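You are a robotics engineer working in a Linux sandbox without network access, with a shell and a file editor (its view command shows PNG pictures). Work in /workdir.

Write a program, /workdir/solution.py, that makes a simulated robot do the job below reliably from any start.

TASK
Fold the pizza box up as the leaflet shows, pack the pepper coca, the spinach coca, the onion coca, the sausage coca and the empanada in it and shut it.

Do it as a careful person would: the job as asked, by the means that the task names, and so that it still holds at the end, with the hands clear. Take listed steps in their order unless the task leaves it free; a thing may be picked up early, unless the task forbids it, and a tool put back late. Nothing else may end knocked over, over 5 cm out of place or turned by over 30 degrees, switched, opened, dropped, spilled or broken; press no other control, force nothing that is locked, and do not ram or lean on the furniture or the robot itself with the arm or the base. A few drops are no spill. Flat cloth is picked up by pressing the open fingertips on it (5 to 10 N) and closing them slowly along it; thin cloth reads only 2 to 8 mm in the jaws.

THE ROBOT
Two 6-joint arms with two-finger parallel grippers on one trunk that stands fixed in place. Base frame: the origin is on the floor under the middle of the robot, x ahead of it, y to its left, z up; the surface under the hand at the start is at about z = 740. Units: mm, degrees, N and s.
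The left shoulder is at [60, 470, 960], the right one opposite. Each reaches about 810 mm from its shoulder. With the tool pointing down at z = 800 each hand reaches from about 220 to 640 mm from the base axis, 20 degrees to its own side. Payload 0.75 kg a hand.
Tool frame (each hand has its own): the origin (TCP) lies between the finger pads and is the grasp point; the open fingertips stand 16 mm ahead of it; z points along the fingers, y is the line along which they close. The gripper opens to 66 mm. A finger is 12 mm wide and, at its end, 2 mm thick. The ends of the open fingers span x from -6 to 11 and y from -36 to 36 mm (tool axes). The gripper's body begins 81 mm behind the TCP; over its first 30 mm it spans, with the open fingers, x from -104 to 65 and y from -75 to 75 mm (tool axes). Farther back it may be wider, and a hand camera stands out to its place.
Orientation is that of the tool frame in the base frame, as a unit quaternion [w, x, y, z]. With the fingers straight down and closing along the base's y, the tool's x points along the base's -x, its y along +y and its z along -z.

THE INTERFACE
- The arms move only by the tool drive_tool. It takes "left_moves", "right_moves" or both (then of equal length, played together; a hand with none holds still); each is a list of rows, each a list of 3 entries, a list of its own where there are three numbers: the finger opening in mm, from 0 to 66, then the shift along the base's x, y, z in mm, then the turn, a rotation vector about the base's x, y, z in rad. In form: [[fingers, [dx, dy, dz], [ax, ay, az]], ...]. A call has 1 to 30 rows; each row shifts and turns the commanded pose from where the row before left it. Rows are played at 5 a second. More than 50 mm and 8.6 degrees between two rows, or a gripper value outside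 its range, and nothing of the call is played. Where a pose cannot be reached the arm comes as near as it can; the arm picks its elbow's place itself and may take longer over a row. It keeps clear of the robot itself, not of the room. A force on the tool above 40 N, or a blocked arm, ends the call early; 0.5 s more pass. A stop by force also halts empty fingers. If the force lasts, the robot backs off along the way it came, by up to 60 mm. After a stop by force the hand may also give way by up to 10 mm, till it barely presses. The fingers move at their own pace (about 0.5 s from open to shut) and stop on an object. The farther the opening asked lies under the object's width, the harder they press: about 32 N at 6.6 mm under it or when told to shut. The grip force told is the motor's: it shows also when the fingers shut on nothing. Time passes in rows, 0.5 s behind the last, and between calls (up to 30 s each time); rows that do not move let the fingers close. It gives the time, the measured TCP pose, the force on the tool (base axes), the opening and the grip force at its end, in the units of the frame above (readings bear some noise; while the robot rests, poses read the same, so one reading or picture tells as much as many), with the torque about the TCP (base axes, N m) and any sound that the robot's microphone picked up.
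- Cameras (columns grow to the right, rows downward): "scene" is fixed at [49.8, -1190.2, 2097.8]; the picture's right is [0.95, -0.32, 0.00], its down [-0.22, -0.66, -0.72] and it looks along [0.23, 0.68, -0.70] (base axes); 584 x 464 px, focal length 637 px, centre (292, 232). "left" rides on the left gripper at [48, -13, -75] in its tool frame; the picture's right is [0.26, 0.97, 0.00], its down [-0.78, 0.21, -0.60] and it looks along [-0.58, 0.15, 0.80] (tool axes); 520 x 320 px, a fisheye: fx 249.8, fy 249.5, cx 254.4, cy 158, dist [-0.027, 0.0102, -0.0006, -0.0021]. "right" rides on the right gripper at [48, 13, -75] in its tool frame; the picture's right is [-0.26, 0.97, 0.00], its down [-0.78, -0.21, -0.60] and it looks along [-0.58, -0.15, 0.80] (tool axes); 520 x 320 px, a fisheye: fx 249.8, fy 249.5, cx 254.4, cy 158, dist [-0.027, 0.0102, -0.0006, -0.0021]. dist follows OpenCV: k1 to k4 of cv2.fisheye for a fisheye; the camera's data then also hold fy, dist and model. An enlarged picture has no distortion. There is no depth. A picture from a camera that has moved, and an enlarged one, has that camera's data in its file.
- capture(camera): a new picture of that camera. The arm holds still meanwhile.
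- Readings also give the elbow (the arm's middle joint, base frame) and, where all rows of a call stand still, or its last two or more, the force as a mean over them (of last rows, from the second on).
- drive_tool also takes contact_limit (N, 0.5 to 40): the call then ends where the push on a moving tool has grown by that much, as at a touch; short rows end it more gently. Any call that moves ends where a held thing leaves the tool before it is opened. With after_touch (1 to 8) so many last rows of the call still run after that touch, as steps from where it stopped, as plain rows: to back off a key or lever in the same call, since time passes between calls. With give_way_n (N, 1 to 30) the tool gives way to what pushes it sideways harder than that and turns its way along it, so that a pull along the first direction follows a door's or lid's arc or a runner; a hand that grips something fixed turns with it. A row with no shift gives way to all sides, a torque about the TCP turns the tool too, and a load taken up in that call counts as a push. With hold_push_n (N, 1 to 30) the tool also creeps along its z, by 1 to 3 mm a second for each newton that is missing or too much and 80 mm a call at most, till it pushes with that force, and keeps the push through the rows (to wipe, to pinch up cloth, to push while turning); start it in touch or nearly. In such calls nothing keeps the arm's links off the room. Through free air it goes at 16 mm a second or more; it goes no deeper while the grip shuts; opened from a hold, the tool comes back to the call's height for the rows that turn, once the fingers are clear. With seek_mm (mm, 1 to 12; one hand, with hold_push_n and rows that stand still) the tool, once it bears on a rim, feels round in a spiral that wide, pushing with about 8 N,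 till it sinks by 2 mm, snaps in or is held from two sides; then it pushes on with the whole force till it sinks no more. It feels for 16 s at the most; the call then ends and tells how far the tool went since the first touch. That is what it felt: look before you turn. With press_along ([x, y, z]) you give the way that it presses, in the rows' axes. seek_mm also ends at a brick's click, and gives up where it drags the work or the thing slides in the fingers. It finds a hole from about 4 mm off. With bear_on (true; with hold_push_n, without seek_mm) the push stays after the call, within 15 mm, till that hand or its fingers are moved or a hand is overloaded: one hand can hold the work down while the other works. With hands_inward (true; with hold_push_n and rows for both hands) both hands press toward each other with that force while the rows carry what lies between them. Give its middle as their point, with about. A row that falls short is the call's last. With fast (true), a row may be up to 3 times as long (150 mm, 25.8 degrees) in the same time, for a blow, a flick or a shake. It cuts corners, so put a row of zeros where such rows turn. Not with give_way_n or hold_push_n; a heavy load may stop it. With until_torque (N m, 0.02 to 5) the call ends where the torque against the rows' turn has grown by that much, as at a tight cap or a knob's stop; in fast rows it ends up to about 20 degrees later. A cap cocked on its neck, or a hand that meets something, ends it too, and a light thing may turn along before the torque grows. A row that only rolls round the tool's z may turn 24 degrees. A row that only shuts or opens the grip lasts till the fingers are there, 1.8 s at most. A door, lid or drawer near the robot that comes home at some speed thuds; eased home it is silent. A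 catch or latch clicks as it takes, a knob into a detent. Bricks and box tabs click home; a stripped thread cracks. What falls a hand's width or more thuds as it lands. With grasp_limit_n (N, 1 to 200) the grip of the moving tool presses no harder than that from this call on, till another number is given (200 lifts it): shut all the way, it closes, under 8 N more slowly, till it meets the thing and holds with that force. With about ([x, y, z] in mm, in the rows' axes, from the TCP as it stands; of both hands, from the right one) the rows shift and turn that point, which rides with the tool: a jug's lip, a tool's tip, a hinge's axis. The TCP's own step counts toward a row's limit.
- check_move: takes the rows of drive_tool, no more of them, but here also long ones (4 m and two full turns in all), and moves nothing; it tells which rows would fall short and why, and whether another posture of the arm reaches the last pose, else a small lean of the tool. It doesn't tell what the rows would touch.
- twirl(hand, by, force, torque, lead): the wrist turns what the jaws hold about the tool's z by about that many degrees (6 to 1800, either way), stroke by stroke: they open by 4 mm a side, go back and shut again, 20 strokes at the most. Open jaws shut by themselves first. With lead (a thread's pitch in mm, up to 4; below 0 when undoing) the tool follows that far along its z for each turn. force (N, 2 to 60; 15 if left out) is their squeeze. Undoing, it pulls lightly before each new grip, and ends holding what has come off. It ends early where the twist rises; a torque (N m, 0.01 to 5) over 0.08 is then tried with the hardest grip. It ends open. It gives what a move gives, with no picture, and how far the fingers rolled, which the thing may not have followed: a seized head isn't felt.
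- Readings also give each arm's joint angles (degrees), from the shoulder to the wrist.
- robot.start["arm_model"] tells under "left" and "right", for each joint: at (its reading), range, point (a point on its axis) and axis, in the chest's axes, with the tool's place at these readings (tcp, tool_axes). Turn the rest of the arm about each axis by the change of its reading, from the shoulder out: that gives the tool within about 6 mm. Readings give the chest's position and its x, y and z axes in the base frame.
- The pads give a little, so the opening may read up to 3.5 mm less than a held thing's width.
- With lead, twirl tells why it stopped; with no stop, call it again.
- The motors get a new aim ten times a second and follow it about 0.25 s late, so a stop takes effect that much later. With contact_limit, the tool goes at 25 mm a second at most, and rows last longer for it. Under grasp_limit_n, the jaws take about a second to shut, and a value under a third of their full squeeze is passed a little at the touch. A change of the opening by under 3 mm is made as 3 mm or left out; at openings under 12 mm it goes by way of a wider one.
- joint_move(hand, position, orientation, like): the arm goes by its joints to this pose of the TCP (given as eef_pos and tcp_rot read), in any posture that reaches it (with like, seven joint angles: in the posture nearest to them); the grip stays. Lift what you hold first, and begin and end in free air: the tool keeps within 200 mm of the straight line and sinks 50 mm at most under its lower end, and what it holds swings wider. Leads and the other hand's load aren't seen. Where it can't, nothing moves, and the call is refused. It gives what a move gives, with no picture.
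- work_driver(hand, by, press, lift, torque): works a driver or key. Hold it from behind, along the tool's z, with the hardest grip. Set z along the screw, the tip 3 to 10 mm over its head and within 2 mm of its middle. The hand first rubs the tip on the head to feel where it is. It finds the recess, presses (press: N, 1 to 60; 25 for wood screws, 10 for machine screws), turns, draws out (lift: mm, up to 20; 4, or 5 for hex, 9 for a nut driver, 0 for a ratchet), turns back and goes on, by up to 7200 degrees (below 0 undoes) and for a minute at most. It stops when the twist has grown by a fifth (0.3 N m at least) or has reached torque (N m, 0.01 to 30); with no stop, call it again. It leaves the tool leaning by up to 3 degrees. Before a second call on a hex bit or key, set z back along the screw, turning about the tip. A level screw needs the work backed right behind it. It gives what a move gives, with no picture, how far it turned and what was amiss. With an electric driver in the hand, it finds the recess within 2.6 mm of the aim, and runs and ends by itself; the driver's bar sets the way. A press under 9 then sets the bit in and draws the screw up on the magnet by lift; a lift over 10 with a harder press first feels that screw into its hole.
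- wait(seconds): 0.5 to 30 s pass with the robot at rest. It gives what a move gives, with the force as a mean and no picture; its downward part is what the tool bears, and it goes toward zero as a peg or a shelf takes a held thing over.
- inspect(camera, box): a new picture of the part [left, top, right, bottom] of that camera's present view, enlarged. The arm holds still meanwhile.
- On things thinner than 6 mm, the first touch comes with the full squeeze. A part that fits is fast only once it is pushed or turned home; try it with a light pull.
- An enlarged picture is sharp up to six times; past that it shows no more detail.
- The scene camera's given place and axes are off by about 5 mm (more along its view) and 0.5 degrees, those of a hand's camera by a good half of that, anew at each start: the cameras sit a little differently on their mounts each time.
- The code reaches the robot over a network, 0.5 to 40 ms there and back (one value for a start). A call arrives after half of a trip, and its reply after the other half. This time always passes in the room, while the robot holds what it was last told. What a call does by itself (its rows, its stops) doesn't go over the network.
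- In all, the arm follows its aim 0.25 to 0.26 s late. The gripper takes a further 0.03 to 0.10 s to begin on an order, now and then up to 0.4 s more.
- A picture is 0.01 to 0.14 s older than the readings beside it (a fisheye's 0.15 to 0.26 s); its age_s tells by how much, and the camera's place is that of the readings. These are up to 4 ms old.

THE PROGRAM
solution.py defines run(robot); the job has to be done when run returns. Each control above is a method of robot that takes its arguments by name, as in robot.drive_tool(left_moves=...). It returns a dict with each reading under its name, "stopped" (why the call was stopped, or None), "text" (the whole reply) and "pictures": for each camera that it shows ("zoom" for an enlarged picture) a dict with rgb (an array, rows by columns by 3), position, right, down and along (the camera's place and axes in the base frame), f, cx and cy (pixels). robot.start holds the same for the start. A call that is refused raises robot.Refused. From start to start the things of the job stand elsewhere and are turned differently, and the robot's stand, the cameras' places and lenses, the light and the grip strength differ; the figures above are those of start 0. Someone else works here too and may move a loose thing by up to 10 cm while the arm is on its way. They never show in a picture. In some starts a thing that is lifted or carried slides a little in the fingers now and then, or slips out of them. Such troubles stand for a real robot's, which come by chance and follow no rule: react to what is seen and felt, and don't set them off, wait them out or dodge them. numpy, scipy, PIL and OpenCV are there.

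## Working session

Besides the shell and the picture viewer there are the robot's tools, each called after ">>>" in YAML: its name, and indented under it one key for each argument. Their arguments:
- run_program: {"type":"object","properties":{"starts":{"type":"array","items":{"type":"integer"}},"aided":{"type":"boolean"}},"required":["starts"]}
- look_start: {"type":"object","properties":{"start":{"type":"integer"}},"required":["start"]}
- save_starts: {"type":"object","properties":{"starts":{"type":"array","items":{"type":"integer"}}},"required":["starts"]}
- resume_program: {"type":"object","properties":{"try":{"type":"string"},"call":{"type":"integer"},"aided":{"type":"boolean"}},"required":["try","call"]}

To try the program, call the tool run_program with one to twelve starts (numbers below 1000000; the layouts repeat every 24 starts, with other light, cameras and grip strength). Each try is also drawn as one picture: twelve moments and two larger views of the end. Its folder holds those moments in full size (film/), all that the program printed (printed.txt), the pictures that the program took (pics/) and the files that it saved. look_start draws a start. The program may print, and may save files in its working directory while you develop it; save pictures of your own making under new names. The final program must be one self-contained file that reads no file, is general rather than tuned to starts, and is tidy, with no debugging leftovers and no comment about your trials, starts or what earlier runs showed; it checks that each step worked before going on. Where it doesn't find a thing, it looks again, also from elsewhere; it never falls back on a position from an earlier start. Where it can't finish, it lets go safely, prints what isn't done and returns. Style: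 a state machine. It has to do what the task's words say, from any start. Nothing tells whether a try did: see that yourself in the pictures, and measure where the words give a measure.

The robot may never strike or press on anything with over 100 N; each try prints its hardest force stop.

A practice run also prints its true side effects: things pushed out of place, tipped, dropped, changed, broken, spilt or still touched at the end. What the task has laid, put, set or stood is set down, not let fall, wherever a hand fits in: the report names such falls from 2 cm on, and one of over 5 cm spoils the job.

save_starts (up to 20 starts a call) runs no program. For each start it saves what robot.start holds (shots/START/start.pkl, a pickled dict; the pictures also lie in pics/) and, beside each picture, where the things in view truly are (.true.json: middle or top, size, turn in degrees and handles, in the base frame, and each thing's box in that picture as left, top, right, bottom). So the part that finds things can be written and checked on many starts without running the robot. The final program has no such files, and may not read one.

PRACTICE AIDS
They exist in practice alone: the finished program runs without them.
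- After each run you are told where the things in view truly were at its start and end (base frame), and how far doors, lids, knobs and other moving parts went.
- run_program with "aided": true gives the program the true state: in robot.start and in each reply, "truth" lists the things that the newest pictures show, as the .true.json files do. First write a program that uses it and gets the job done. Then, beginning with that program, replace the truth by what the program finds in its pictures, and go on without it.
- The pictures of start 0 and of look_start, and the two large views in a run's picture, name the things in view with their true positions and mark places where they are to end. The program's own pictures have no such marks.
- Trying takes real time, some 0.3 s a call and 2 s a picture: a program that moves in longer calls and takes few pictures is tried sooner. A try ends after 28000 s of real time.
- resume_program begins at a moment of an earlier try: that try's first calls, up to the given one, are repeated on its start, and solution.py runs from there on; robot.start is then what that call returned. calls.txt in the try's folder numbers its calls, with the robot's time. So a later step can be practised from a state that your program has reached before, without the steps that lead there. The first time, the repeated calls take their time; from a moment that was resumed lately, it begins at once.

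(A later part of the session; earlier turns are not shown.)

```bash
cd /workdir && sed -n 1,300p src/g_skills.py
```

```text
# ---------------------------------------------------------------- moves on the box

Way = namedtuple("Way", "merit arm settings path")


class Skill:
    """A move that can be made in several ways, each given by a few tool poses in the box's frame."""
    ENOUGH, WIDTH, BERTH = 1.2, OPEN, 20

    def __init__(self, rig, angles=None):
        self.rig, self.tracker = rig, rig.tracker
        self.angles = rig.angles if angles is None else angles
        self.way, self.arm, self.helpers = None, None, []

    def ways(self):
        """Each way's drawback, followed by its settings."""
        raise NotImplementedError

    def setup(self, *settings):
        raise NotImplementedError

    def outline(self):
        """The poses that the hand must be able to take, in their order."""
        raise NotImplementedError

    def firm_spots(self):
        """The points that the hand presses on, which need the table under them."""
        return [np.zeros(3)]

    # ---- planning

    @cached_property
    def table(self):
        """The settings, drawbacks, outlines and firm spots of all ways."""
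        rows = []
        for drawback, *settings in self.ways():
            self.setup(*settings)
            rows.append((settings, drawback, self.outline(), self.firm_spots()))
        settings, *columns = zip(*rows) if rows else ([], [], np.zeros((0, 1, 4, 4)), np.zeros((0, 1, 3)))
        return (settings, *map(np.array, columns))

    def ratings(self, arm, boxes):
        """How comfortable each way is for an arm, with the box at each of these poses."""
        *_, paths, spots = self.table
        firm = (placed(boxes[:, None], spots)[..., 0].min(-1) - Room.FIRM_FROM) / 5 + 1
        return np.minimum(self.rig.comfort(arm, boxes[:, None, None] @ paths), firm)

    def best_comfort(self, arm, boxes):
        parts = np.array_split(boxes, len(boxes) * len(self.table[0]) // 20000 + 1)
        return np.concatenate([self.ratings(arm, part).max(1, initial=-9) for part in parts])

    def comfort(self, boxes):
        """How comfortable the best way is, the other hand's part included."""
        best = np.full(len(boxes), -9.0)
        for arm in self.rig.arms:
            comfort = self.best_comfort(arm, boxes)
            for helper in self.helpers:
                likely = comfort > np.maximum(best, 0)
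                comfort[likely] = np.minimum(comfort[likely], helper.best_comfort(arm.other, boxes[likely]))
            best = np.maximum(best, comfort)
        return best

    def ranked(self, arms, box):
        """The ways that can be played, the best first."""
        found = [Way(min(comfort, self.ENOUGH) - drawback * np.clip(comfort, 0.3, 1), arm, settings, box @ path) for arm in arms
                 for comfort, settings, drawback, path in zip(self.ratings(arm, box[None])[0], *self.table[:3]) if comfort > 0]
        return sorted(found, key=lambda way: -way.merit)

    def adopt(self, way):
        self.way, self.arm = way, way.arm
        self.setup(*way.settings)

    def swept(self, ways):
        """The room that an arm needs for each of its ways, coming and going included."""
        paths = np.array([way.path for way in ways])
        return ways[0].arm.cloud(np.concatenate([paths, pose(70 * Z) @ paths[:, [0, -1]]], 1), self.WIDTH)

    def choose(self, box, variety=0):
        """Settle on a good way that leaves the other hand room for its part. Tells whether there is one."""
        options = []
        for arm in self.rig.arms:
            ways = self.ranked([arm], box)
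            for way in ways[:4] + ways[4::len(ways) // 8 + 1]:
                self.adopt(way)
                parts = [helper.beside(self, box) for helper in self.helpers]
                if all(parts):
                    options.append((way.merit + sum(part.merit for part in parts) / 2, way, parts))
        options.sort(key=lambda option: -option[0])
        good = [option for option in options if option[0] > options[0][0] - 0.5]
        if good:
            _, way, parts = good[variety % len(good)]
            for skill, part in zip([self] + self.helpers, [way] + parts):
                skill.adopt(part)
        return bool(good)

    def beside(self, main, box):
        """The other hand's best way that keeps clear of a move, if there is one."""
        taken, ways, best = cKDTree(self.taken_by(main, box)), self.ranked([main.arm.other], box), None
        while ways and not (best and best.merit >= ways[0].merit):
            some, ways = ways[:40], ways[40:]
            for way, gap in zip(some, taken.query(self.swept(some)[:, ::3], distance_upper_bound=50)[0].min(1)):
                merit = way.merit + (min(gap, 50) - 50) / 15
                if gap > self.BERTH and not (best and best.merit >= merit):
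                    best = way._replace(merit=merit)
        return best

    def taken_by(self, main, box):
        return main.swept([main.way])[0]

    # ---- playing

    @property
    def lookout(self):
        """The hand that has a good view of the work when the move is over."""
        return self.arm

    def step(self, T=None, width=None, force=None):
        """A step given in the box's frame."""
        box = self.rig.box
        return Step(None if T is None else box @ T, width, None if force is None else box[:3, :3] @ force)

    def tip(self, y=0.0, x=2.5):
        """Where a spot of the fingertips' plane is, in the box's frame."""
        return placed(inverse(self.rig.box) @ self.arm.pose, [x, y, FINGERTIP])

    def fly(self, T, width=None):
        self.rig.fly(self.arm, self.rig.box @ T, self.WIDTH if width is None else width)

    def sight(self, T, width=None):
        """Hover at a pose and take a close look at the box."""
        self.fly(T, width)
        self.tracker.loosen(2.5, 1)
        if not self.rig.look(self.arm):
            raise Stopped("the box is not where it was")

    def hover(self, T, width=None):
        """Come to rest at a pose in free air."""
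        self.arm.glide(self.step(T, width), pace=15)
        if length(difference(self.arm.aim, self.rig.box @ T)[:3]) > 2:
            self.arm.glide(self.step(T), pace=15)

    def lift_off(self):
        lift_off(self.rig, self.arm)


class Hold(Skill):
    """Press the box to the table with both fingertips, on card that lies flat, while it stays or moves some way."""

    def __init__(self, rig, spots, travel=np.zeros(3), angles=None):
        super().__init__(rig, angles)
        self.spots, self.travel = spots, travel

    def ways(self):
        raised = card_points(self.angles)
        raised = cKDTree(np.vstack([raised[raised[:, 2] > 9], Z * 1e3]))
        fingers = np.vstack(hand_parts(np.eye(4), self.WIDTH)[:2])
        for spot, heading, tipped in product(self.spots, range(0, 360, 30), (8, 22, 36)):
            self.setup(spot, heading, tipped)
            if raised.query(placed(self.pressing, fingers), distance_upper_bound=12)[0].min() > 9:
                yield tipped / 70 + length(spot - self.spots[0]) / 250, spot, heading, tipped

    def setup(self, spot, heading, tipped):
        self.spot = np.r_[spot, THICKNESS]
        self.pressing = tip_at(self.spot, leaning(turn(Z, heading)[:, 0], tipped), x=7.0)

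    def outline(self):
        return [self.pressing] + [planar(self.travel, 0) @ self.pressing] * bool(self.travel.any())

    def firm_spots(self):
        return [self.spot, placed(planar(self.travel, 0), self.spot)]

    def take(self):
        touch_down(self.rig, {self.arm: self.rig.box @ self.pressing}, 9)
        self.arm.move(Step(force=self.arm.push_for(29, 22)), STILL)


def touch_down(rig, goals, force):
    """Bring open fingertips down on the card and press."""
    rig.make_way(goals)
    rig.move({arm: arm.route(shifted(T, 20 * Z), OPEN, rig.safe_height()) for arm, T in goals.items()}, 45, 8, free=True)
    rig.move({arm: [Step(shifted(T, 10 * Z)), Step(shifted(T, 5 * Z)), Step(shifted(T, 2 * Z)), Step(T), Step(force=-force * Z), STILL]
              for arm, T in goals.items()}, 12)
    for arm in goals:
        arm.holding = True


def lift_off(rig, *arms):
    for arm in arms:
        arm.holding = False
    rig.move({arm: [RELAX, Step(shifted(arm.aim, 12 * Z)), Step(shifted(arm.aim, 80 * Z))] for arm in arms}, 35, free=True)


class Drag:
    """Slide the flat blank some way, given in its own frame, with a fingertip of each hand on it."""
    FORCE = 9.0
    SPOTS = grid((0, -55, 55), (0, -50, 50, 180, 230, 275, -120))

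    def __init__(self, rig, travel):
        self.rig, self.travel, self.holds = rig, travel, []

    def choose(self, box):
        hold = Hold(self.rig, self.SPOTS, self.travel)
        options = [{tuple(way.settings[0]): way for way in hold.ranked([arm], box)[::-1]}.values() for arm in self.rig.arms]

        def merit(pair):
            apart = (box[:2, :2] @ (pair[0].settings[0] - pair[1].settings[0]))[1]
            return min(way.merit for way in pair) + min(apart, 360) / 120

        for pair in sorted(product(*options), key=merit, reverse=True)[:12]:
            if cKDTree(hold.swept(pair[:1])[0]).query(hold.swept(pair[1:])[0])[0].min() > 35:
                self.holds = [Hold(self.rig, self.SPOTS, self.travel) for _ in pair]
                for hold, way in zip(self.holds, pair):
                    hold.adopt(way)
                return True
        return False

    def run(self):
        rig, box, down = self.rig, self.rig.box, -self.FORCE * Z
        slides = {hold: placed(box @ planar(self.travel, 0), hold.spot) - placed(box, hold.spot) for hold in self.holds}
        shares = np.linspace(0, 1, int(max(map(length, slides.values())) / 8) + 3)[1:]
        arms = [hold.arm for hold in self.holds]
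        touch_down(rig, {hold.arm: box @ hold.pressing for hold in self.holds}, self.FORCE)
        rig.assume_moved(self.travel, 10, 3)
        rig.move({hold.arm: [Step(box @ planar(self.travel * share, 0) @ hold.pressing, None,
                                  down + capped(slides[hold] / 2, self.FORCE / 2)) for share in shares] + [STILL]
                  for hold in self.holds})
        for _ in range(4):
            if max(length(arm.miss()[:2]) for arm in arms) < 2.5:
                break
            rig.move({arm: [Step(force=arm.force_to_arrive(2, 12)), STILL] for arm in arms})
        rig.move({arm: [Step(force=down)] for arm in arms})
        lift_off(rig, *arms)


class Grip(Skill):
    """Pinch a side wall from above, to hold the box, or to carry it some way and leave that side upright."""
    WIDTH, DEPTH, UPRIGHT = 30.0, 23.0, 92.5

    def __init__(self, rig, spots, travel=np.zeros(3), angles=None, sides=SIDES):
        super().__init__(rig, angles)
        self.spots, self.travel, self.sides = spots, travel, sides

    def ways(self):
        for name, v, flip, tipped in product(self.sides, self.spots, (1, -1), (0, -10, 10, -20, 20)):
            if self.angles[name] > 70:
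                yield abs(tipped) / 60 + abs(v - self.spots[0]) / 100, name, v, flip, tipped

    def setup(self, name, v, flip, tipped):
        up = PANELS[name].out
        self.name = name
        self.pinch = tip_at(PANELS[name].crease + up * (WALL - self.DEPTH) + Y * v,
                            attitude(Y * sin(tipped) - up * cos(tipped), Z * flip))

    def at(self, angle=None):
        return panel_poses({self.name: self.angles[self.name] if angle is None else angle})[self.name] @ self.pinch

    def outline(self):
        return [planar(self.travel * share, 0) @ self.at() for share in (0, 0.5, 1)]

    def take(self):
        self.sight(backed(self.at(), 85), 40)
        self.angles = self.rig.angles
        self.hover(backed(self.at(), self.DEPTH + 12), self.WIDTH)
        self.arm.move(self.step(self.at()), pace=12)
        self.arm.move(Step(width=0), STILL, grasp_limit_n=200)
        self.arm.holding = True
        if not 0.8 < self.arm.width < 7:
            raise Stopped("the side wall is not in the fingers")

    def stand_upright(self):
        self.arm.move(self.step(self.at()), Step(force=-8 * Z), self.step(self.at(self.UPRIGHT), None, -14 * Z), pace=12)
        self.tracker.assume_angle(self.name, self.UPRIGHT - 1, 2)

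    def let_go(self):
        self.arm.holding = False
        self.arm.glide(RELAX, Step(width=24), STILL, Step(backed(self.arm.aim, 30)), Step(backed(self.arm.aim, 90), 40), pace=30)

    def run(self):
        self.rig.park(self.arm.other)
        self.take()
        count = int(max(length(self.travel[:2]) / 12, abs(self.travel[2]) / 3)) + 2 * self.travel.any()
        steps = [self.step(planar(self.travel * share, 3) @ self.at()) for share in np.linspace(0, 1, count)]
        self.rig.assume_moved(self.travel, 5, 3)
        self.arm.move(*steps, self.step(self.at()), STILL, pace=14)
        self.stand_upright()
        self.let_go()


# ---------------------------------------------------------------- sides, ears, wings and flap

class FlapSkill(Skill):
    """A move on a side, a wing or the flap while the panel that it hangs on lies flat."""
    LEEWAY = {**dict.fromkeys(SIDES, 65), **dict.fromkeys(WINGS, 25), FLAP: 55}

    def __init__(self, rig, name, angles=None):
        super().__init__(rig, angles)
        self.name, self.panel = name, PANELS[name]
        self.out, self.axis = self.panel.out, np.cross(self.panel.out, Z)
```

```bash
cd /workdir && sed -n 300,520p src/g_skills.py; cat src/h_front.py
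```

```text
        self.out, self.axis = self.panel.out, np.cross(self.panel.out, Z)
        self.span = ((self.panel.outline - self.panel.crease[:2]) @ self.out[:2]).max()

    def ways(self):
        for along, heading, tipped in product((0, -0.5, 0.5, -1, 1), (1, -1), (6, 12, 18)):
            yield tipped / 40 + abs(along) / 5, along, heading, tipped

    def setup(self, along, heading, tipped):
        """The fingers close across the crease and lean a little along it, so that one corner of each tip leads."""
        self.hinge = self.panel.crease + self.axis * along * self.LEEWAY[self.name]
        R = leaning(self.axis * heading, tipped)
        self.outer = np.sign(R[:, 1] @ self.out)
        self.upright = turn(Z, -6 * np.sign(np.cross(Z, R[:, 0]) @ self.out)) @ R

    def finger_at(self, point, tilt, width, finger):
        """The pose with the outer (1) or the inner (-1) fingertip at a point, tilted the way the card folds."""
        return tip_at(point, turn(self.axis, tilt) @ self.upright, finger * self.outer * width / 2, 7.5)


class Pry(FlapSkill):
    """Start a crease from flat: one fingertip pins the card inside it, the other lifts the free edge."""
    GAP, FIRST_TILT, LAST_TILT = 62.5, -3.3, 38

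    def __init__(self, rig, name, angles=None, pressing=30.0):
        super().__init__(rig, name, angles)
        self.pressing = pressing

    def anchor(self):
        return self.hinge - self.out * (self.GAP - self.span) + THICKNESS * Z

    def firm_spots(self):
        return [self.anchor()]

    def outline(self):
        return [self.finger_at(self.anchor(), tilt, width, -1) for tilt, width in ((0, OPEN), (20, 60), (40, 57))]

    def pinned(self, anchor, tilt, width, squeeze=0.0, force=None):
        return self.step(self.finger_at(anchor, tilt, width, -1), width - squeeze, force)

    def anchored(self):
        """Where the inner fingertip has got to."""
        return self.tip(-self.outer * self.arm.width / 2, 7.5)

    def run(self):
        arm, anchor, tilt, inward = self.arm, self.anchor(), self.FIRST_TILT, -2 * self.out
        self.sight(self.finger_at(anchor + 70 * Z, tilt, OPEN, -1))
        self.hover(self.finger_at(anchor + 10 * Z, tilt, OPEN, -1))
        self.tracker.loosen(10, 3.5, [self.name], 8)
        arm.move(self.pinned(anchor, tilt, OPEN), Step(force=-12 * Z), STILL, pace=3, grasp_limit_n=200)
        anchor[2] = self.anchored()[2]
        arm.fix_lag(*(self.pinned(anchor, t, self.GAP).pose for t in (tilt, 16)))
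        arm.move(self.pinned(anchor, tilt, OPEN, 0, inward - 20 * Z), self.pinned(anchor, tilt, self.GAP, 6), STILL, STILL,
                 late=True)
        arm.move(self.step(force=inward + arm.push_for(self.pressing)))
        for bent in (3, 9, 14, 18, 22, 26, 31, 37, 44, 52):
            width = arm.width
            slid = self.out * np.clip((self.anchored() - anchor) @ self.out, -2, self.GAP - width + 2)
            needed = bearing(self.span * sin(bent) - THICKNESS, self.span * cos(bent) + max(width + 2 - self.span, 0)) + 0.5
            if needed > self.LAST_TILT + 3 or width < self.span - 9:
                break
            tilt, push = min(needed, self.LAST_TILT), inward + arm.push_for(self.pressing - 3 * (bent > 18))
            arm.move(self.pinned(anchor + slid, tilt, width, min(11, 6 + bent / 3), push), spin=4)
            if bent > 3 and arm.reading("grip_force") < 3:
                break
        self.tracker.assume_angle(self.name, max(float(springback(bent)) - 5, self.angles[self.name]), 7)
        arm.move(self.pinned(self.anchored(), tilt, arm.width, 0, -10 * Z), Step(force=-4 * Z))
        arm.fixed_lag = None
        arm.glide(RELAX, *(Step(shifted(arm.aim, rise * Z)) for rise in (5, 12, 22, 40)),
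                  self.pinned(self.anchor() + 70 * Z, self.FIRST_TILT, OPEN), pace=25)


class Press(FlapSkill):
    """Fold a started crease over with the pad of the outer finger, while the other hand holds the box."""
    TILT, WIDTH, FROM_EDGE, MOMENT = -6, 60.0, 14.0, 200.0

    def __init__(self, rig, name, goal=150.0, seconds=0.0, angles=None):
        super().__init__(rig, name, angles)
        self.goal, self.seconds, self.level = goal, seconds, 0.0
        self.start = float(np.clip(self.angles.get(name, 0), 6, 110))
        if name in SIDES:
            spots = np.r_[grid((0, -55, 55), (0, -50, 50)), grid((0,), (115, -115))]
        else:
            spots = grid((0, -45, 45), (250, 215, 285, 180))
        self.helpers = [Hold(rig, spots, angles=angles)]

    def firm_spots(self):
        return [self.hinge - 12 * self.out]

    def contact(self, angle):
        """Where the fingertip is when the card stands at an angle: under its edge at first, then on its back."""
        along, back = self.out * cos(angle) + Z * sin(angle), self.out * sin(angle) - Z * cos(angle)
        edge = self.hinge + (Z + back) * THICKNESS / 2 + self.span * along
        if angle >= 80:
            return edge - self.FROM_EDGE * along
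        first = min(self.span * sin(self.start) - 1, self.FROM_EDGE)
        below = np.interp(angle, (50, 80), (first, self.FROM_EDGE))
        return edge - below * (Z + 0.19 * self.out)

    def at(self, angle, off=0.0):
        return self.finger_at(self.contact(angle) + off + self.level * Z, self.TILT, self.WIDTH, 1)

    def outline(self):
        return [self.at(self.start, 7 * self.out), self.at(70), self.at(self.goal)]

    def push(self, angle, bent):
        """The force on card that is bent so far beyond its rest."""
        strength = self.MOMENT / (self.span - self.FROM_EDGE) * np.clip(bent / 40, 0, 1)
        return strength * (Z * cos(angle) - self.out * sin(angle)) - self.out * np.interp(angle, (45, 80), (3, 0))

    def fingertip(self):
        return self.tip(self.outer * self.WIDTH / 2, 7.5) - self.level * Z

    def find_table(self):
        """Touch the table beside the card's edge, so that the fingertip is sure to pass under it."""
        down = self.at(self.start, 7 * self.out - self.contact(self.start)[2] * Z)
        self.arm.move(self.step(down), Step(force=-9 * Z), STILL, pace=5)
        self.level = float(np.clip(self.fingertip()[2], -4, 4))

    def reached(self):
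        inward, up = (self.fingertip() - self.hinge - Z * THICKNESS / 2) @ np.c_[-self.out, Z]
        return 180 - bearing(up, inward) + np.degrees(THICKNESS / 2 / np.hypot(inward, up))

    def bend_over(self, goal):
        """Push the card over in stages, trimming the push after each so that the fingertip keeps to its way."""
        arm, trim = self.arm, NO_FORCE
        arm.move(RELAX, self.step(self.at(self.start), None, self.push(self.start, 0)), STILL, pace=3)
        stages = [self.start] + [angle for angle in (85, 108, 128, 148) if self.start + 8 < angle < goal - 5] + [goal]
        for first, last in zip(stages, stages[1:]):
            steps = [self.step(self.at(angle), None, self.push(angle, angle - self.start))
                     for angle in np.linspace(first, last, int(abs(last - first) / 6) + 2)[1:]]
            arm.move(*(step._replace(force=step.force + trim) for step in steps), STILL)
            trim = capped(trim + arm.force_to_arrive(2) - arm.drive.force, 5)

    def run(self):
        rig, arm, (holder,) = self.rig, self.arm, self.helpers
        holder.take()
        clear = 7 * self.out + (self.span * sin(self.start) + 10 - self.contact(self.start)[2]) * Z
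        self.sight(self.at(self.start, clear + 40 * Z))
        self.start = float(np.clip(rig.angles[self.name], 6, 110))
        self.hover(self.at(self.start, clear))
        if self.start < 20:
            self.find_table()
        else:
            self.hover(self.at(self.start, 7 * self.out))
        self.tracker.loosen(4, 2, CREASES, 0.5)
        self.tracker.assume_angle(self.name, (self.start + springback(self.goal)) / 2, 30)
        for ear in (name for name in CREASES if PANELS[name].parent == self.name):
            self.tracker.assume_angle(ear, -35, 10)
        aim = min(self.goal, 145) if self.name in SIDES else self.goal
        self.bend_over(aim)
        for _ in range(8):
            lacking = self.goal - self.reached()
            if lacking < 1.5 or length(arm.felt) > 24:
                break
            aim += min(0.8 * lacking, 4)
            arm.move(self.step(self.at(aim)), STILL)
        rig.wait(self.seconds)
        rest = springback(self.goal)
        arm.move(*(self.step(self.at(a), None, self.push(a, a - rest - 10) * (a > rest)) for a in np.linspace(aim, rest, 9)[1:]))
        arm.glide(self.step(self.at(rest, 10 * self.out), None, NO_FORCE), self.step(self.at(rest, 10 * self.out + 70 * Z)), pace=25)
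        holder.lift_off()


class Twist(Skill):
    """Fold an ear in: pinch it from above and swing it round its crease, while the other hand holds the box."""
    WIDTH, SECONDS, SIDE_LEFT_AT = 30.0, 30, 93.0

    def __init__(self, rig, name, goal=168.0, angles=None):
        super().__init__(rig, angles)
        self.name, self.goal = name, goal
        self.panel, self.start = PANELS[name], self.angles.get(name, 0)
        self.depth = np.interp(goal, (155, 168), (20, 13))
        spots = (170, 240, -160) if name in FRONT_EARS else (-130, -160, -50, 230, 275)
        self.helpers = [Hold(rig, grid((0,), spots), angles=angles)]

    def ways(self):
        return [(0, 1), (0, -1)]

    def setup(self, flip):
        self.flip = flip

    def at(self, angle, above=0.0):
        side = self.panel.parent
        up = PANELS[side].out
        spot = self.panel.crease + up * (49.4 - self.depth + above) + self.panel.out * (36 + self.depth / 3)
        leaning_in = np.interp(angle - self.start, (0, 40), (self.angles[side], self.SIDE_LEFT_AT))
        return panel_poses({side: leaning_in, self.name: angle})[self.name] @ tip_at(spot, attitude(-up, Z * self.flip))

    def outline(self):
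        return [self.at(angle) for angle in np.linspace(self.start, self.goal, 5)]

    def swing(self, first, last, count):
        """A light push inward keeps the side from being bent back meanwhile."""
        inward = -2 * PANELS[self.panel.parent].out
        return [self.step(self.at(angle), None, inward * (angle > 60)) for angle in np.linspace(first, last, count)[1:]]

    def run(self):
        rig, arm, (holder,) = self.rig, self.arm, self.helpers
        holder.take()
        self.sight(self.at(self.start, 75), 40)
        self.angles, self.start = rig.angles, rig.angles[self.name]
        self.hover(self.at(self.start, self.depth + 12), self.WIDTH)
        rest = 86 if self.name in FRONT_EARS else 98
        self.tracker.loosen(4, 2, [self.panel.parent], 2)
        self.tracker.assume_angle(self.name, (self.start + rest) / 2, 30)
        arm.move(self.step(self.at(self.start)), pace=10)
        arm.move(Step(width=0), STILL, grasp_limit_n=200)
        arm.move(*self.swing(self.start, self.goal, 26), STILL, spin=8)
        rig.wait(self.SECONDS)
        arm.move(*self.swing(self.goal, rest, 11), spin=8)
        self.tracker.assume_angle(self.name, rest, 15)
        arm.glide(Step(None, 22, NO_FORCE), STILL, self.step(self.at(rest, 35)), self.step(self.at(rest, 90), 40), pace=30)
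        holder.lift_off()


# ---------------------------------------------------------------- the front

def ray(degrees):
    """The way in which a panel of the front points when it is bent so far in all."""
    return Z * sin(degrees) - Y * cos(degrees)


class Front(Skill):
    """Raise the front wall, roll the inner wall over it and squeeze the two together.

    The other hand first lifts the box, so that a finger gets under the card. Then it holds a side upright,
    which makes that side's ear a stop for the wall.
    """
    WIDTH, LIFT = 60.0, 45.0
    HINGE = np.array([0, -91.5, THICKNESS / 2])
    # the states that the front can be left in: each crease's angle and its doubt
    LOCKED = dict(zip(FRONT_CHAIN + FRONT_EARS, ((90, 1), (84, 2.4), (96, 2.4), (90, 1), (90, 1))))
    SPRUNG = dict(zip(FRONT_CHAIN + FRONT_EARS, ((51, 5), (36, 2.4), (63, 8), (86, 2.4), (86, 2.4))))
    RAISED = dict(zip(FRONT_CHAIN + FRONT_EARS, ((36, 9), (3, 2), (3, 10), (86, 2.4), (86, 2.4))))
    RAISING = ((12, 90), (25, 86), (40, 84), (55, 84), (70, 84), (85, 84))
    LEAVING = ((70, 84), (55, 84), (42, 84), (45, 125))
    # the wall's angle, the bend above it, and the push on the inner wall
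    ROLLING = ((30, 0, 0), (45, 0, 0), (60, 0, 0), (75, 3, 0), (88, 8, 2), (90, 25, 3), (90, 42, 3), (90, 55, 4))
    # the bend above the wall, the tool's lean, the push, the squeeze, and how far along the inner wall
    CLOSING = ((70, 33, 3, 0, 40), (85, 25, 4, 0, 40), (100, 15, 4, 0, 40), (112, 8, 4, 0, 40), (124, 3, 4, 1, 40),
               (136, 0, 3, 2, 42), (148, 0, 3, 2, 44), (158, 0, 1, 3, 45))

    def __init__(self, rig, angles=None):
        super().__init__(rig, angles)
        self.wall = self.angles.get("front wall", 0)
        self.bend = self.angles.get("wall top", 0) + self.angles.get("inner wall", 0)
        self.helpers = [Grip(rig, (50, 25), angles=angles)]

    def ways(self):
        for u, flip in product((0, -25, 25), (1, -1)):
            yield abs(u) / 60, u, flip

    def setup(self, u, flip):
        self.hinge, self.flip = self.HINGE + X * u, flip

    def finger_at(self, offset, tipped, width, finger):
        """The pose with the fingertip nearer the lid (1) or the other one (-1) at an offset from the wall's crease."""
        return tip_at(self.hinge + offset, attitude(lean(Y, tipped), Y * self.flip), finger * self.flip * width / 2)

    def under(self, offset):
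        return self.finger_at(offset, 35, self.WIDTH, -1)

    @staticmethod
    def on_inner_wall(wall, bend, along):
        return WALL * ray(wall) + 6.5 * ray(wall + min(0.6 * bend, 90)) + along * ray(wall + bend) + 2 * ray(wall + bend - 90)

    def rolling(self, wall, bend, push):
        width = np.interp(wall + bend, (30, 75), (30, self.WIDTH))
        return self.finger_at(self.on_inner_wall(wall, bend, 40), 36, width, 1), width, -push * ray(wall + bend - 90)

    def straddling(self, wall):
        return self.finger_at(44 * ray(wall) + 6 * ray(wall - 90), 36, OPEN, -1), OPEN, NO_FORCE

    def closing(self, bend, tipped, push, squeeze, along):
        offset = self.on_inner_wall(90, bend, along)
        width = (offset[1] + THICKNESS / 2) / cos(tipped)
        return self.finger_at(offset, tipped, width, 1), width - squeeze, 2 * Y * (push > 1) - push * Z

    def outline(self):
        raising = [self.under(-120 * Y + 2.5 * Z), self.under(84 * ray(85)), self.under(125 * ray(45))]
        rolling = [self.rolling(*self.ROLLING[k])[0] for k in (0, 4, 7)] + [self.closing(*row)[0] for row in self.CLOSING[1::3]]
        if self.bend >= 25:
            return [self.straddling(self.wall)[0]] + rolling[2:]
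        return raising + rolling if self.wall < 22 else rolling

    def run(self):
        (holder,) = self.helpers
        if self.wall < 22 and self.bend < 25:
            self.raise_wall(holder)
        else:
            holder.take()
            holder.stand_upright()
        self.rig.clicks = 0
        self.roll()
        self.squeeze()
        self.arm.glide(RELAX, Step(width=50), STILL, STILL, Step(shifted(self.arm.aim, 80 * Z)))
        holder.let_go()

    def raise_wall(self, holder):
        arm = self.arm
        holder.take()
        self.sight(self.under(-125 * Y + 70 * Z))
        self.hover(self.under(-120 * Y + 12.5 * Z))
        arm.move(self.step(self.under(-118 * Y + 2.5 * Z)), pace=6)
        self.tracker.assume_angles({**self.RAISED, "front wall": (20, 20)})
        self.tracker.loosen(3, 1.5, SIDES, 2)
        holder.arm.move(self.step(shifted(holder.at(), self.LIFT * Z)), STILL, pace=12)
        arm.move(self.step(self.under(-93 * Y + 2.5 * Z)), STILL, pace=8)
        holder.stand_upright()
        arm.move(*(self.step(self.under(reach * ray(angle))) for angle, reach in self.RAISING + self.LEAVING), pace=12)
        self.tracker.assume_angles(self.RAISED)
        self.sight(shifted(self.rolling(30, 0, 0)[0], 60 * Z - 35 * Y), 40)
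        self.wall = self.rig.angles["front wall"]
        if self.wall < 22:
            raise Stopped("the front wall has not come up")

    def roll(self):
        """Bring the wall upright and bend the inner wall down behind it, from however far it was bent before."""
        if self.bend < 25:
            first = max(self.wall - 9, 21)
            rows = [self.rolling(wall, max(bend, self.bend), push) for wall, bend, push in ((first, 0, 0),) + self.ROLLING
                    if wall >= first]
            off, beyond = 9 * ray(first + self.bend - 90), 28 * ray(first + self.bend)
        else:
            rows = [self.straddling(wall) for wall in np.linspace(self.wall, 90, 6)]
            rows += [self.rolling(*row) for row in self.ROLLING if row[1] > self.bend]
            off, beyond = np.zeros(3), -35 * lean(Y, 36)
        rows += [self.closing(*row) for row in self.CLOSING if row[0] > self.bend - 15]
        entry, width, _ = rows[0]
        self.fly(shifted(entry, off + beyond + 40 * Z), width)
        self.hover(shifted(entry, off + beyond))
        self.tracker.expect_either(self.LOCKED, self.SPRUNG, self.RAISED)
        self.arm.move(self.step(shifted(entry, off)), *(self.step(*row) for row in rows), STILL, pace=12, late=True,
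                      grasp_limit_n=200)

    def on_front_wall(self, height, tipped=0.0):
        return self.finger_at(height * Z - THICKNESS / 2 * Y, tipped, self.arm.width, -1)

    def squeeze(self):
        """Scrape the tabs along the base into their slots, with the outer finger set on the wall anew each time."""
        arm = self.arm
        for push, lift in ((0, 0), (0, 0), (-4, 0), (-4, 3), (-8, 3), (-8, 6), (-12, 6)):
            arm.move(self.step(self.on_front_wall(8.5), 0, push * Y + lift * Z), STILL, STILL, pace=5)
            if arm.width < 11:
                break
        for _ in range(3):
            arm.move(self.step(force=-3 * Z), STILL, STILL, self.step(force=-9 * Z), STILL, STILL, grasp_limit_n=5)
            if self.rig.clicks:
                break
            self.pull_down()

    def pull_down(self):
        """Take the two walls higher up and rock them while drawing them down."""
        arm = self.arm
        arm.move(Step(None, arm.width + 6, NO_FORCE), STILL, self.step(self.on_front_wall(22)), pace=5)
        arm.move(Step(width=0), STILL, STILL, grasp_limit_n=200)
        arm.move(self.step(self.on_front_wall(20), None, -14 * Z), STILL, pace=5)
        down = arm.push_for(30, 24)
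        arm.move(*(self.step(self.on_front_wall(20, tipped), None, down) for tipped in (5, 0, -6, 0)), STILL, spin=3)


class PressTop(Skill):
    """Press the rolled front down, which drives its tabs home."""
    WIDTH = 0.0

    def ways(self):
        for heading, tipped in product(range(0, 360, 30), (8, 20)):
            yield tipped / 40, heading, tipped

    def setup(self, heading, tipped):
        self.pressing = tip_at(np.array([0, -87.5, 55]), leaning(turn(Z, heading)[:, 0], tipped), x=7.0)

    def outline(self):
        return [self.pressing]

    def run(self):
        self.sight(shifted(self.pressing, 70 * Z), 40)
        self.hover(shifted(self.pressing, 8 * Z), 0)
        self.arm.move(self.step(self.pressing), Step(force=-12 * Z), STILL, Step(force=-22 * Z), STILL, pace=4)
        self.tracker.loosen(2, 1)
        self.tracker.expect_either(Front.LOCKED, Front.SPRUNG)
        self.lift_off()
```

```bash
cd /workdir && cat src/i_lid.py src/i_pack.py
```

```text
# ---------------------------------------------------------------- the lid

class RaiseLid(Skill):
    """Bend the back wall up by lifting the lid at a wing, while the other hand holds the base down."""
    WIDTH, GOAL, SECONDS = 30.0, 60.0, 30

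    def __init__(self, rig, angles=None):
        super().__init__(rig, angles)
        self.start = self.angles.get("back wall", 0)
        self.helpers = [Hold(rig, grid((0, -40, 40), (15, -10, 40)), angles=angles)]

    def ways(self):
        for name, flip, tipped in product(WINGS, (1, -1), (0, -15, 15)):
            yield abs(tipped) / 50, name, flip, tipped

    def setup(self, name, flip, tipped):
        self.name, self.flip, self.tipped = name, flip, tipped

    def at(self, angle):
        """The hand stays about upright while the wing turns between its fingers."""
        wing, bent = PANELS[self.name], self.angles[self.name]
        spot = placed(panel_poses({"back wall": angle, self.name: bent})[self.name], wing.crease + 25 * wing.out + 10 * Y)
        R = panel_poses({"back wall": 0.1 * angle, self.name: bent})[self.name][:3, :3]
        return tip_at(spot, R @ attitude(Y * sin(self.tipped) - wing.out * cos(self.tipped), Z * self.flip))

    def outline(self):
        return [self.at(angle) for angle in np.linspace(self.start, self.GOAL, 4)]

    def run(self):
        rig, arm, (holder,) = self.rig, self.arm, self.helpers
        holder.take()
        self.sight(backed(self.at(self.start), 75), 40)
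        self.angles = rig.angles
        self.hover(backed(self.at(self.start), 30), self.WIDTH)
        arm.move(self.step(self.at(self.start)), pace=10)
        arm.move(Step(width=0), STILL, grasp_limit_n=200)
        rest = springback(self.GOAL) - 3
        self.tracker.loosen(3, 1.5, [self.name], 3)
        self.tracker.assume_angle("back wall", rest, 9)
        self.tracker.assume_angle("lid", 0, 4)
        arm.move(*(self.step(self.at(angle)) for angle in np.linspace(self.start, self.GOAL, 13)[1:]), STILL)
        rig.wait(self.SECONDS)
        arm.move(*(self.step(self.at(angle)) for angle in np.linspace(self.GOAL, rest, 8)[1:]))
        arm.glide(Step(width=40), STILL, self.step(backed(self.at(rest), 80)), pace=30)
        holder.lift_off()


class Brace(Skill):
    """Hold the box by pressing on the top of its front, from ahead of it so that the lid can come down."""
    WIDTH = 45.0

    def ways(self):
        return [(0, 45), (0.1, 50), (0.2, 40)]

    def setup(self, tipped):
        self.pressing = tip_at(np.array([0, -89, 54]), leaning(Y, tipped), x=7.7)

    def outline(self):
        return [self.pressing]

    def take(self):
        self.sight(shifted(self.pressing, 70 * Z))
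        self.hover(shifted(self.pressing, 8 * Z))
        self.arm.move(self.step(self.pressing), Step(force=-8 * Z), pace=4)
        self.arm.holding = True


class Tuck(Skill):
    """Bend the flap in with the pad of one finger and lead it down behind the front, then press the lid shut."""
    BERTH = 10
    # the lid's angle and the flap's
    PATH = ((70, 66), (70, 72), (71, 78), (71, 84), (72, 90), (72, 95), (72, 100), (72, 104), (75, 104), (78, 104), (80, 103))

    def ways(self):
        for flip, tipped in product((1, -1), (12, 18)):
            yield tipped / 40, flip, tipped

    def setup(self, flip, tipped):
        self.flip, self.rotation = flip, attitude(lean(Y, tipped), Y * flip)

    def front_finger_at(self, point):
        return tip_at(point, self.rotation, -self.flip * OPEN / 2)

    def at(self, lid, flap, off=0.0):
        T = panel_poses({"back wall": 89, "lid": lid, FLAP: flap})[FLAP]
        return self.front_finger_at(placed(T, PANELS[FLAP].crease + 23 * Y - (THICKNESS / 2 + off) * Z))

    def on_lid(self):
        return self.front_finger_at(np.array([0, -66, 54]))

    def outline(self):
        return [self.at(62, 60, 30), self.at(*self.PATH[-1]), self.on_lid()]

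    def taken_by(self, main, box):
        return main.arm.cloud([box @ main.backstop], main.WIDTH)

    def take(self):
        """Come over from the front's top and take the lid's spring on the flap."""
        arm, lid, flap = self.arm, self.rig.angles["lid"], self.rig.angles[FLAP]
        here, ahead = inverse(self.rig.box) @ arm.aim, shifted(self.at(lid, flap, 30), 20 * Z)
        arm.glide(RELAX, self.step(shifted(here, 15 * Z - 10 * Y)), self.step(shifted(here, 25 * Z - 55 * Y)),
                  self.step(pose(ahead[:3, 3] - 85 * Y, here[:3, :3]), OPEN), pace=30)
        arm.glide(*arm.route(self.rig.box @ shifted(ahead, -30 * Y)), pace=30)
        self.rig.look(arm)
        lid, self.rest = self.rig.angles["lid"], self.rig.angles[FLAP]
        self.hover(self.at(lid, self.rest, 18))
        arm.move(self.step(self.at(lid, self.rest)), self.step(self.at(max(lid + 4, 66), self.rest + 5), None, -Z), pace=5)

    def run(self):
        rig, arm = self.rig, self.arm
        pushes = [0.08 * max(flap - self.rest, 0) for _, flap in self.PATH]
        for row, push in zip(self.PATH, pushes):
            rig.move({arm: [self.step(self.at(*row), None, push * Y - 2 * Z)], arm.other: [self.step(force=-push * Y)]}, 5)
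        here = inverse(rig.box) @ arm.aim
        rig.move({arm: [RELAX, self.step(shifted(here, 5 * Z - 15 * Y)), self.step(shifted(here, 60 * Z - 15 * Y))],
                  arm.other: [RELAX]}, 10)
        arm.glide(self.step(shifted(self.on_lid(), 55 * Z)), pace=30)
        arm.move(self.step(self.on_lid(), None, -3 * Z), Step(force=-10 * Z), pace=6)
        rig.wait(30)
        self.lift_off()


class Shut(Skill):
    """Swing the lid over with one hand, which then backs the box while the other one tucks the flap in."""
    WIDTH, HANDED_OVER = 45.0, 58.0
    lookout = None

    def __init__(self, rig, angles=None):
        super().__init__(rig, angles)
        self.wall, self.lid = self.angles.get("back wall", 0), self.angles.get("lid", 0)
        self.helpers = [Brace(rig, angles), Tuck(rig, angles)]

    def ways(self):
        return [(0, 55), (0.1, 60), (0.2, 65), (0.2, 50)]

    def setup(self, tipped):
        self.rotation = leaning(-Y, tipped)
        self.backstop = tip_at(np.array([0, 94, 42]), self.rotation, x=-2.6)

    def at(self, wall, lid, along, off=0.0):
        T = panel_poses({"back wall": wall, "lid": lid})["lid"]
        return tip_at(placed(T, PANELS["lid"].crease + along * Y - (THICKNESS / 2 + off) * Z), self.rotation)

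    def path(self):
        """The poses and pushes that first raise the back wall and then bend the lid over."""
        first = np.interp(self.wall + self.lid, (40, 90), (160, 80))
        rows = [(self.at(wall, self.lid, min(first, np.interp(wall, (35, 50, 62, 76, 90), (160, 150, 130, 100, 80)))), -1.5 * Y)
                for wall in np.linspace(self.wall, 90, 8)]
        return rows + [(self.at(90, lid, 80 + lid / 5), -1.5 * Y - (lid > 40) * Z)
                       for lid in np.linspace(self.lid, self.HANDED_OVER, 7)[1:]]

    def approach(self):
        return self.at(self.wall, self.lid, np.interp(self.wall + self.lid, (40, 90), (160, 80)), 30)

    def outline(self):
        return [shifted(self.approach(), 50 * Y)] + [T for T, _ in self.path()[1::3]] + [self.backstop]

    def run(self):
        rig, arm, (brace, tuck) = self.rig, self.arm, self.helpers
        brace.take()
        self.fly(shifted(self.approach(), 90 * Y + 20 * Z))
        self.hover(self.approach())
        for name, angle in (("back wall", 60), ("lid", 30)):
            self.tracker.assume_angle(name, angle, 25)
        arm.move(*(self.step(T, None, push) for T, push in self.path()), STILL, pace=15)
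        self.tracker.loosen(2, 0.7, [FLAP], 3)
        self.tracker.assume_angles(dict.fromkeys(BACK_EARS + ("back wall",), (90, 1)))
        self.tracker.assume_angle("lid", self.HANDED_OVER + 6, 5)
        tuck.take()
        here = inverse(rig.box) @ arm.aim
        arm.glide(RELAX, self.step(shifted(here, 30 * Z + 10 * Y)), self.step(shifted(self.backstop, 70 * Z + 40 * Y)),
                  self.step(shifted(self.backstop, 25 * Y)), pace=30)
        self.hover(shifted(self.backstop, 6 * Y))
        arm.move(self.step(self.backstop), pace=3)
        self.tracker.loosen(5, 2)
        self.tracker.expect_either({"back wall": (88, 2), "lid": (93, 2), FLAP: (85, 2)},
                                   {"back wall": (60, 12), "lid": (55, 14), FLAP: (62, 10)})
        tuck.run()
        arm.glide(self.step(shifted(self.backstop, 40 * Y + 30 * Z)))


# ---------------------------------------------------------------- packing

class Pack(Skill):
    """Take a food lightly, by its long sides where the arm can, and set it down at a place (u, v, yaw) in the tray."""
    SQUEEZE, ABOVE_BASE = 3.5, 4.0

    def __init__(self, rig, food, place):
        super().__init__(rig)
        self.food, self.others = food, rig.packed_but(food.name)
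        self.place = max((place + np.r_[shift, 0] for shift in grid(*[range(-10, 11, 2)] * 2)),
                         key=lambda spot: min(clearance(spot, self.others), 6) - length(spot - place) / 10)
        self.wary = True

    def ways(self):
        neighbours = self.others + free_places(self.others + [self.place])
        lying = [placed(planar(place, THICKNESS), FOOD_POINTS) for place in self.others]
        things = cKDTree(np.vstack([card_points(self.angles, ["base", "lid"])] + lying))
        for heading, turned, tipped in product(range(0, 360, 90), range(0, 360, 90), range(-32, 33, 8)):
            self.setup(heading, turned, tipped)
            hands = hand_parts(self.outline()[0], self.span + 8) + hand_parts(inverse(self.rig.box) @ self.picking(), self.opening)
            gap = min(things.query(np.vstack(hands), distance_upper_bound=8)[0].min(), 8)
            if gap > 3 and clearance(self.place + turned * Z, neighbours) > min(clearance(self.place, neighbours) - 1, 3):
                yield abs(tipped) / 70 + (heading % 180) / 300 + (turned % 180) / 900 + (8 - gap) / 15, heading, turned, tipped

    def setup(self, heading, turned, tipped):
        self.span = FOOD_SIZE[int(heading % 180 == 0)]
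        self.opening = OPEN if self.rig.in_tray(self.food) is None else self.span + 8
        self.grasp = tip_at(Z * (4 + 5 * abs(sin(tipped))), leaning(turn(Z, heading)[:, 0], tipped))
        self.lying = planar(self.place + turned * Z, THICKNESS + self.ABOVE_BASE)

    def picking(self):
        return self.food.pose @ self.grasp

    def outline(self):
        return [self.lying @ self.grasp]

    @cached_property
    def picks(self):
        """For each way, the pose that takes the food."""
        return np.reshape([self.setup(*settings) or self.picking() for settings in self.table[0]], (-1, 1, 4, 4))

    def ratings(self, arm, boxes):
        clear = self.rig.comfort(arm, pose(45 * Z) @ self.picks) + 0.2
        upright = np.maximum(1 - 1.4 * self.table[1], 0.02)
        return np.minimum(super().ratings(arm, boxes), np.min([arm.ease(self.picks), clear, upright], 0))

    def run(self):
        self.rig.park(self.arm.other)
        self.aim_at_food()
        self.take()
        taken = self.arm.aim
        try:
            self.carry()
            self.lower()
        except Stopped:
            if self.has_food():
                self.put_back(taken)
            raise
        self.rig.set_down.add(self.food.name)
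        self.let_go()

    def aim_at_food(self):
        """Look at the food from ever closer, and stay with it while it has hardly moved."""
        rig, arm, name = self.rig, self.arm, self.food.name
        rig.fly(arm, shifted(self.picking(), 85 * Z + 15 * self.picking()[:3, 0]))
        for closer in (True, False):
            picture = rig.picture(arm)
            camera = self.tracker.camera(picture)
            found = find_foods(picture, camera, self.food.pose[:3, 3], 140).get(name)
            found = found and measure_food(picture, camera, found)
            if not found or found.score < LIKELY:
                del rig.foods[name]
                raise Stopped(f"the {name} is not where it was")
            levels = TABLE + np.array([0, BOARD, BOARD + 18] if rig.in_tray(found) is None else [THICKNESS, THICKNESS + 18])
            level = levels[abs(levels - found.z - 1).argmin()]
            moved = found.place - self.food.place
            moved[2] = wrapped(2 * moved[2]) / 2
            rig.foods[name] = self.food = found._replace(place=self.food.place + moved, z=np.clip(found.z, level - 3, level + 2))
            if length(moved) > (30 if closer else 12):
                raise Stopped(f"the {name} has been moved")
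            arm.glide(Step(shifted(self.picking(), (42 if closer else 24) * Z), OPEN if closer else self.opening), pace=15)

    def has_food(self):
        return -14 < self.arm.width - self.span < 3

    def take(self):
        arm = self.arm
        arm.move(Step(self.picking()), STILL, pace=8)
        self.rig.set_down.discard(self.food.name)
        arm.move(Step(width=0), STILL, STILL, STILL, grasp_limit_n=self.SQUEEZE)
        for _ in range(4):
            width = arm.width
            arm.move(STILL, STILL)
            if abs(arm.width - width) < 0.5:
                break
        if not self.has_food():
            raise Stopped(f"the {self.food.name} is not in the fingers")
        self.hold_as(self.food)

    def hold_as(self, food):
        """Take in where the food is in the fingers, which centre it and line it up between them."""
        off, closing = (inverse(food.pose) @ self.arm.pose - self.grasp)[:3, 3], self.grasp[:3, 1]
        self.grasp = shifted(self.grasp, off - closing * (off @ closing))

    def held(self):
        """Where the food in the fingers should be now."""
        T = self.arm.pose @ inverse(self.grasp)
        return self.food._replace(place=np.r_[T[:2, 3], bearing(T[1, 0], T[0, 0])], z=T[2, 3])

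    def bring_over(self, T, height):
        arm, over = self.arm, shifted(T, height * Z)
        arm.move(*arm.route(over, None, self.rig.safe_height((arm.aim, over)) - 8), pace=25, free=True, laden=True)

    def carry(self):
        """Bring the food low over its place, and look there at it and at the box."""
        rig, arm = self.rig, self.arm
        del rig.foods[self.food.name]
        arm.move(Step(shifted(arm.aim, 10 * Z)), Step(shifted(arm.aim, 45 * Z)), pace=15, laden=True)
        self.bring_over(rig.box @ self.outline()[0], 68)
        self.tracker.loosen(2.5, 1)
        if not self.look():
            self.bring_over(rig.box @ self.outline()[0], 140)
            self.tracker.loosen(40, 8)
            if not self.look() and self.wary:
                raise Stopped("the box is not where it was")

    def look(self):
        """See how the food sits in the fingers. Tells whether the box was found too."""
        picture = self.rig.picture(self.arm)
        if not self.has_food():
            raise Stopped(f"the {self.food.name} has slipped out")
        seen = measure_food(picture, self.tracker.camera(picture), self.held())
        if seen.score > LIKELY - 0.1:
            self.hold_as(seen._replace(z=min(seen.z, self.held().z)))
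        picture.hide(self.tracker.camera(picture), [placed(self.held().pose, FOOD_POINTS)])
        return self.tracker.fit_box(picture)

    def lower(self):
        arm, placing = self.arm, self.rig.box @ self.outline()[0]
        self.bring_over(placing, 68)
        arm.move(Step(shifted(placing, 24 * Z)), pace=12, free=True, laden=True)
        arm.move(Step(shifted(placing, 22 * Z)), Step(placing), STILL, pace=7, laden=True)
        if length(difference(arm.pose, placing)[:3]) > 9:
            raise Stopped(f"the {self.food.name} has not got to its place")

    def put_back(self, taken):
        self.arm.move(Step(shifted(self.arm.aim, 20 * Z), 0), pace=10, laden=True)
        self.bring_over(taken, 45)
        self.arm.move(Step(shifted(taken, 3 * Z)), STILL, pace=7, laden=True)
        self.let_go()

    def let_go(self):
        arm = self.arm
        arm.move(Step(width=self.span + 8), STILL, STILL)
        arm.glide(Step(shifted(arm.aim, 25 * Z)), Step(shifted(arm.aim, 70 * Z)), pace=15)
        arm.glide(Step(shifted(arm.aim, 40 * Z + 20 * arm.aim[:3, 0]), OPEN))
```

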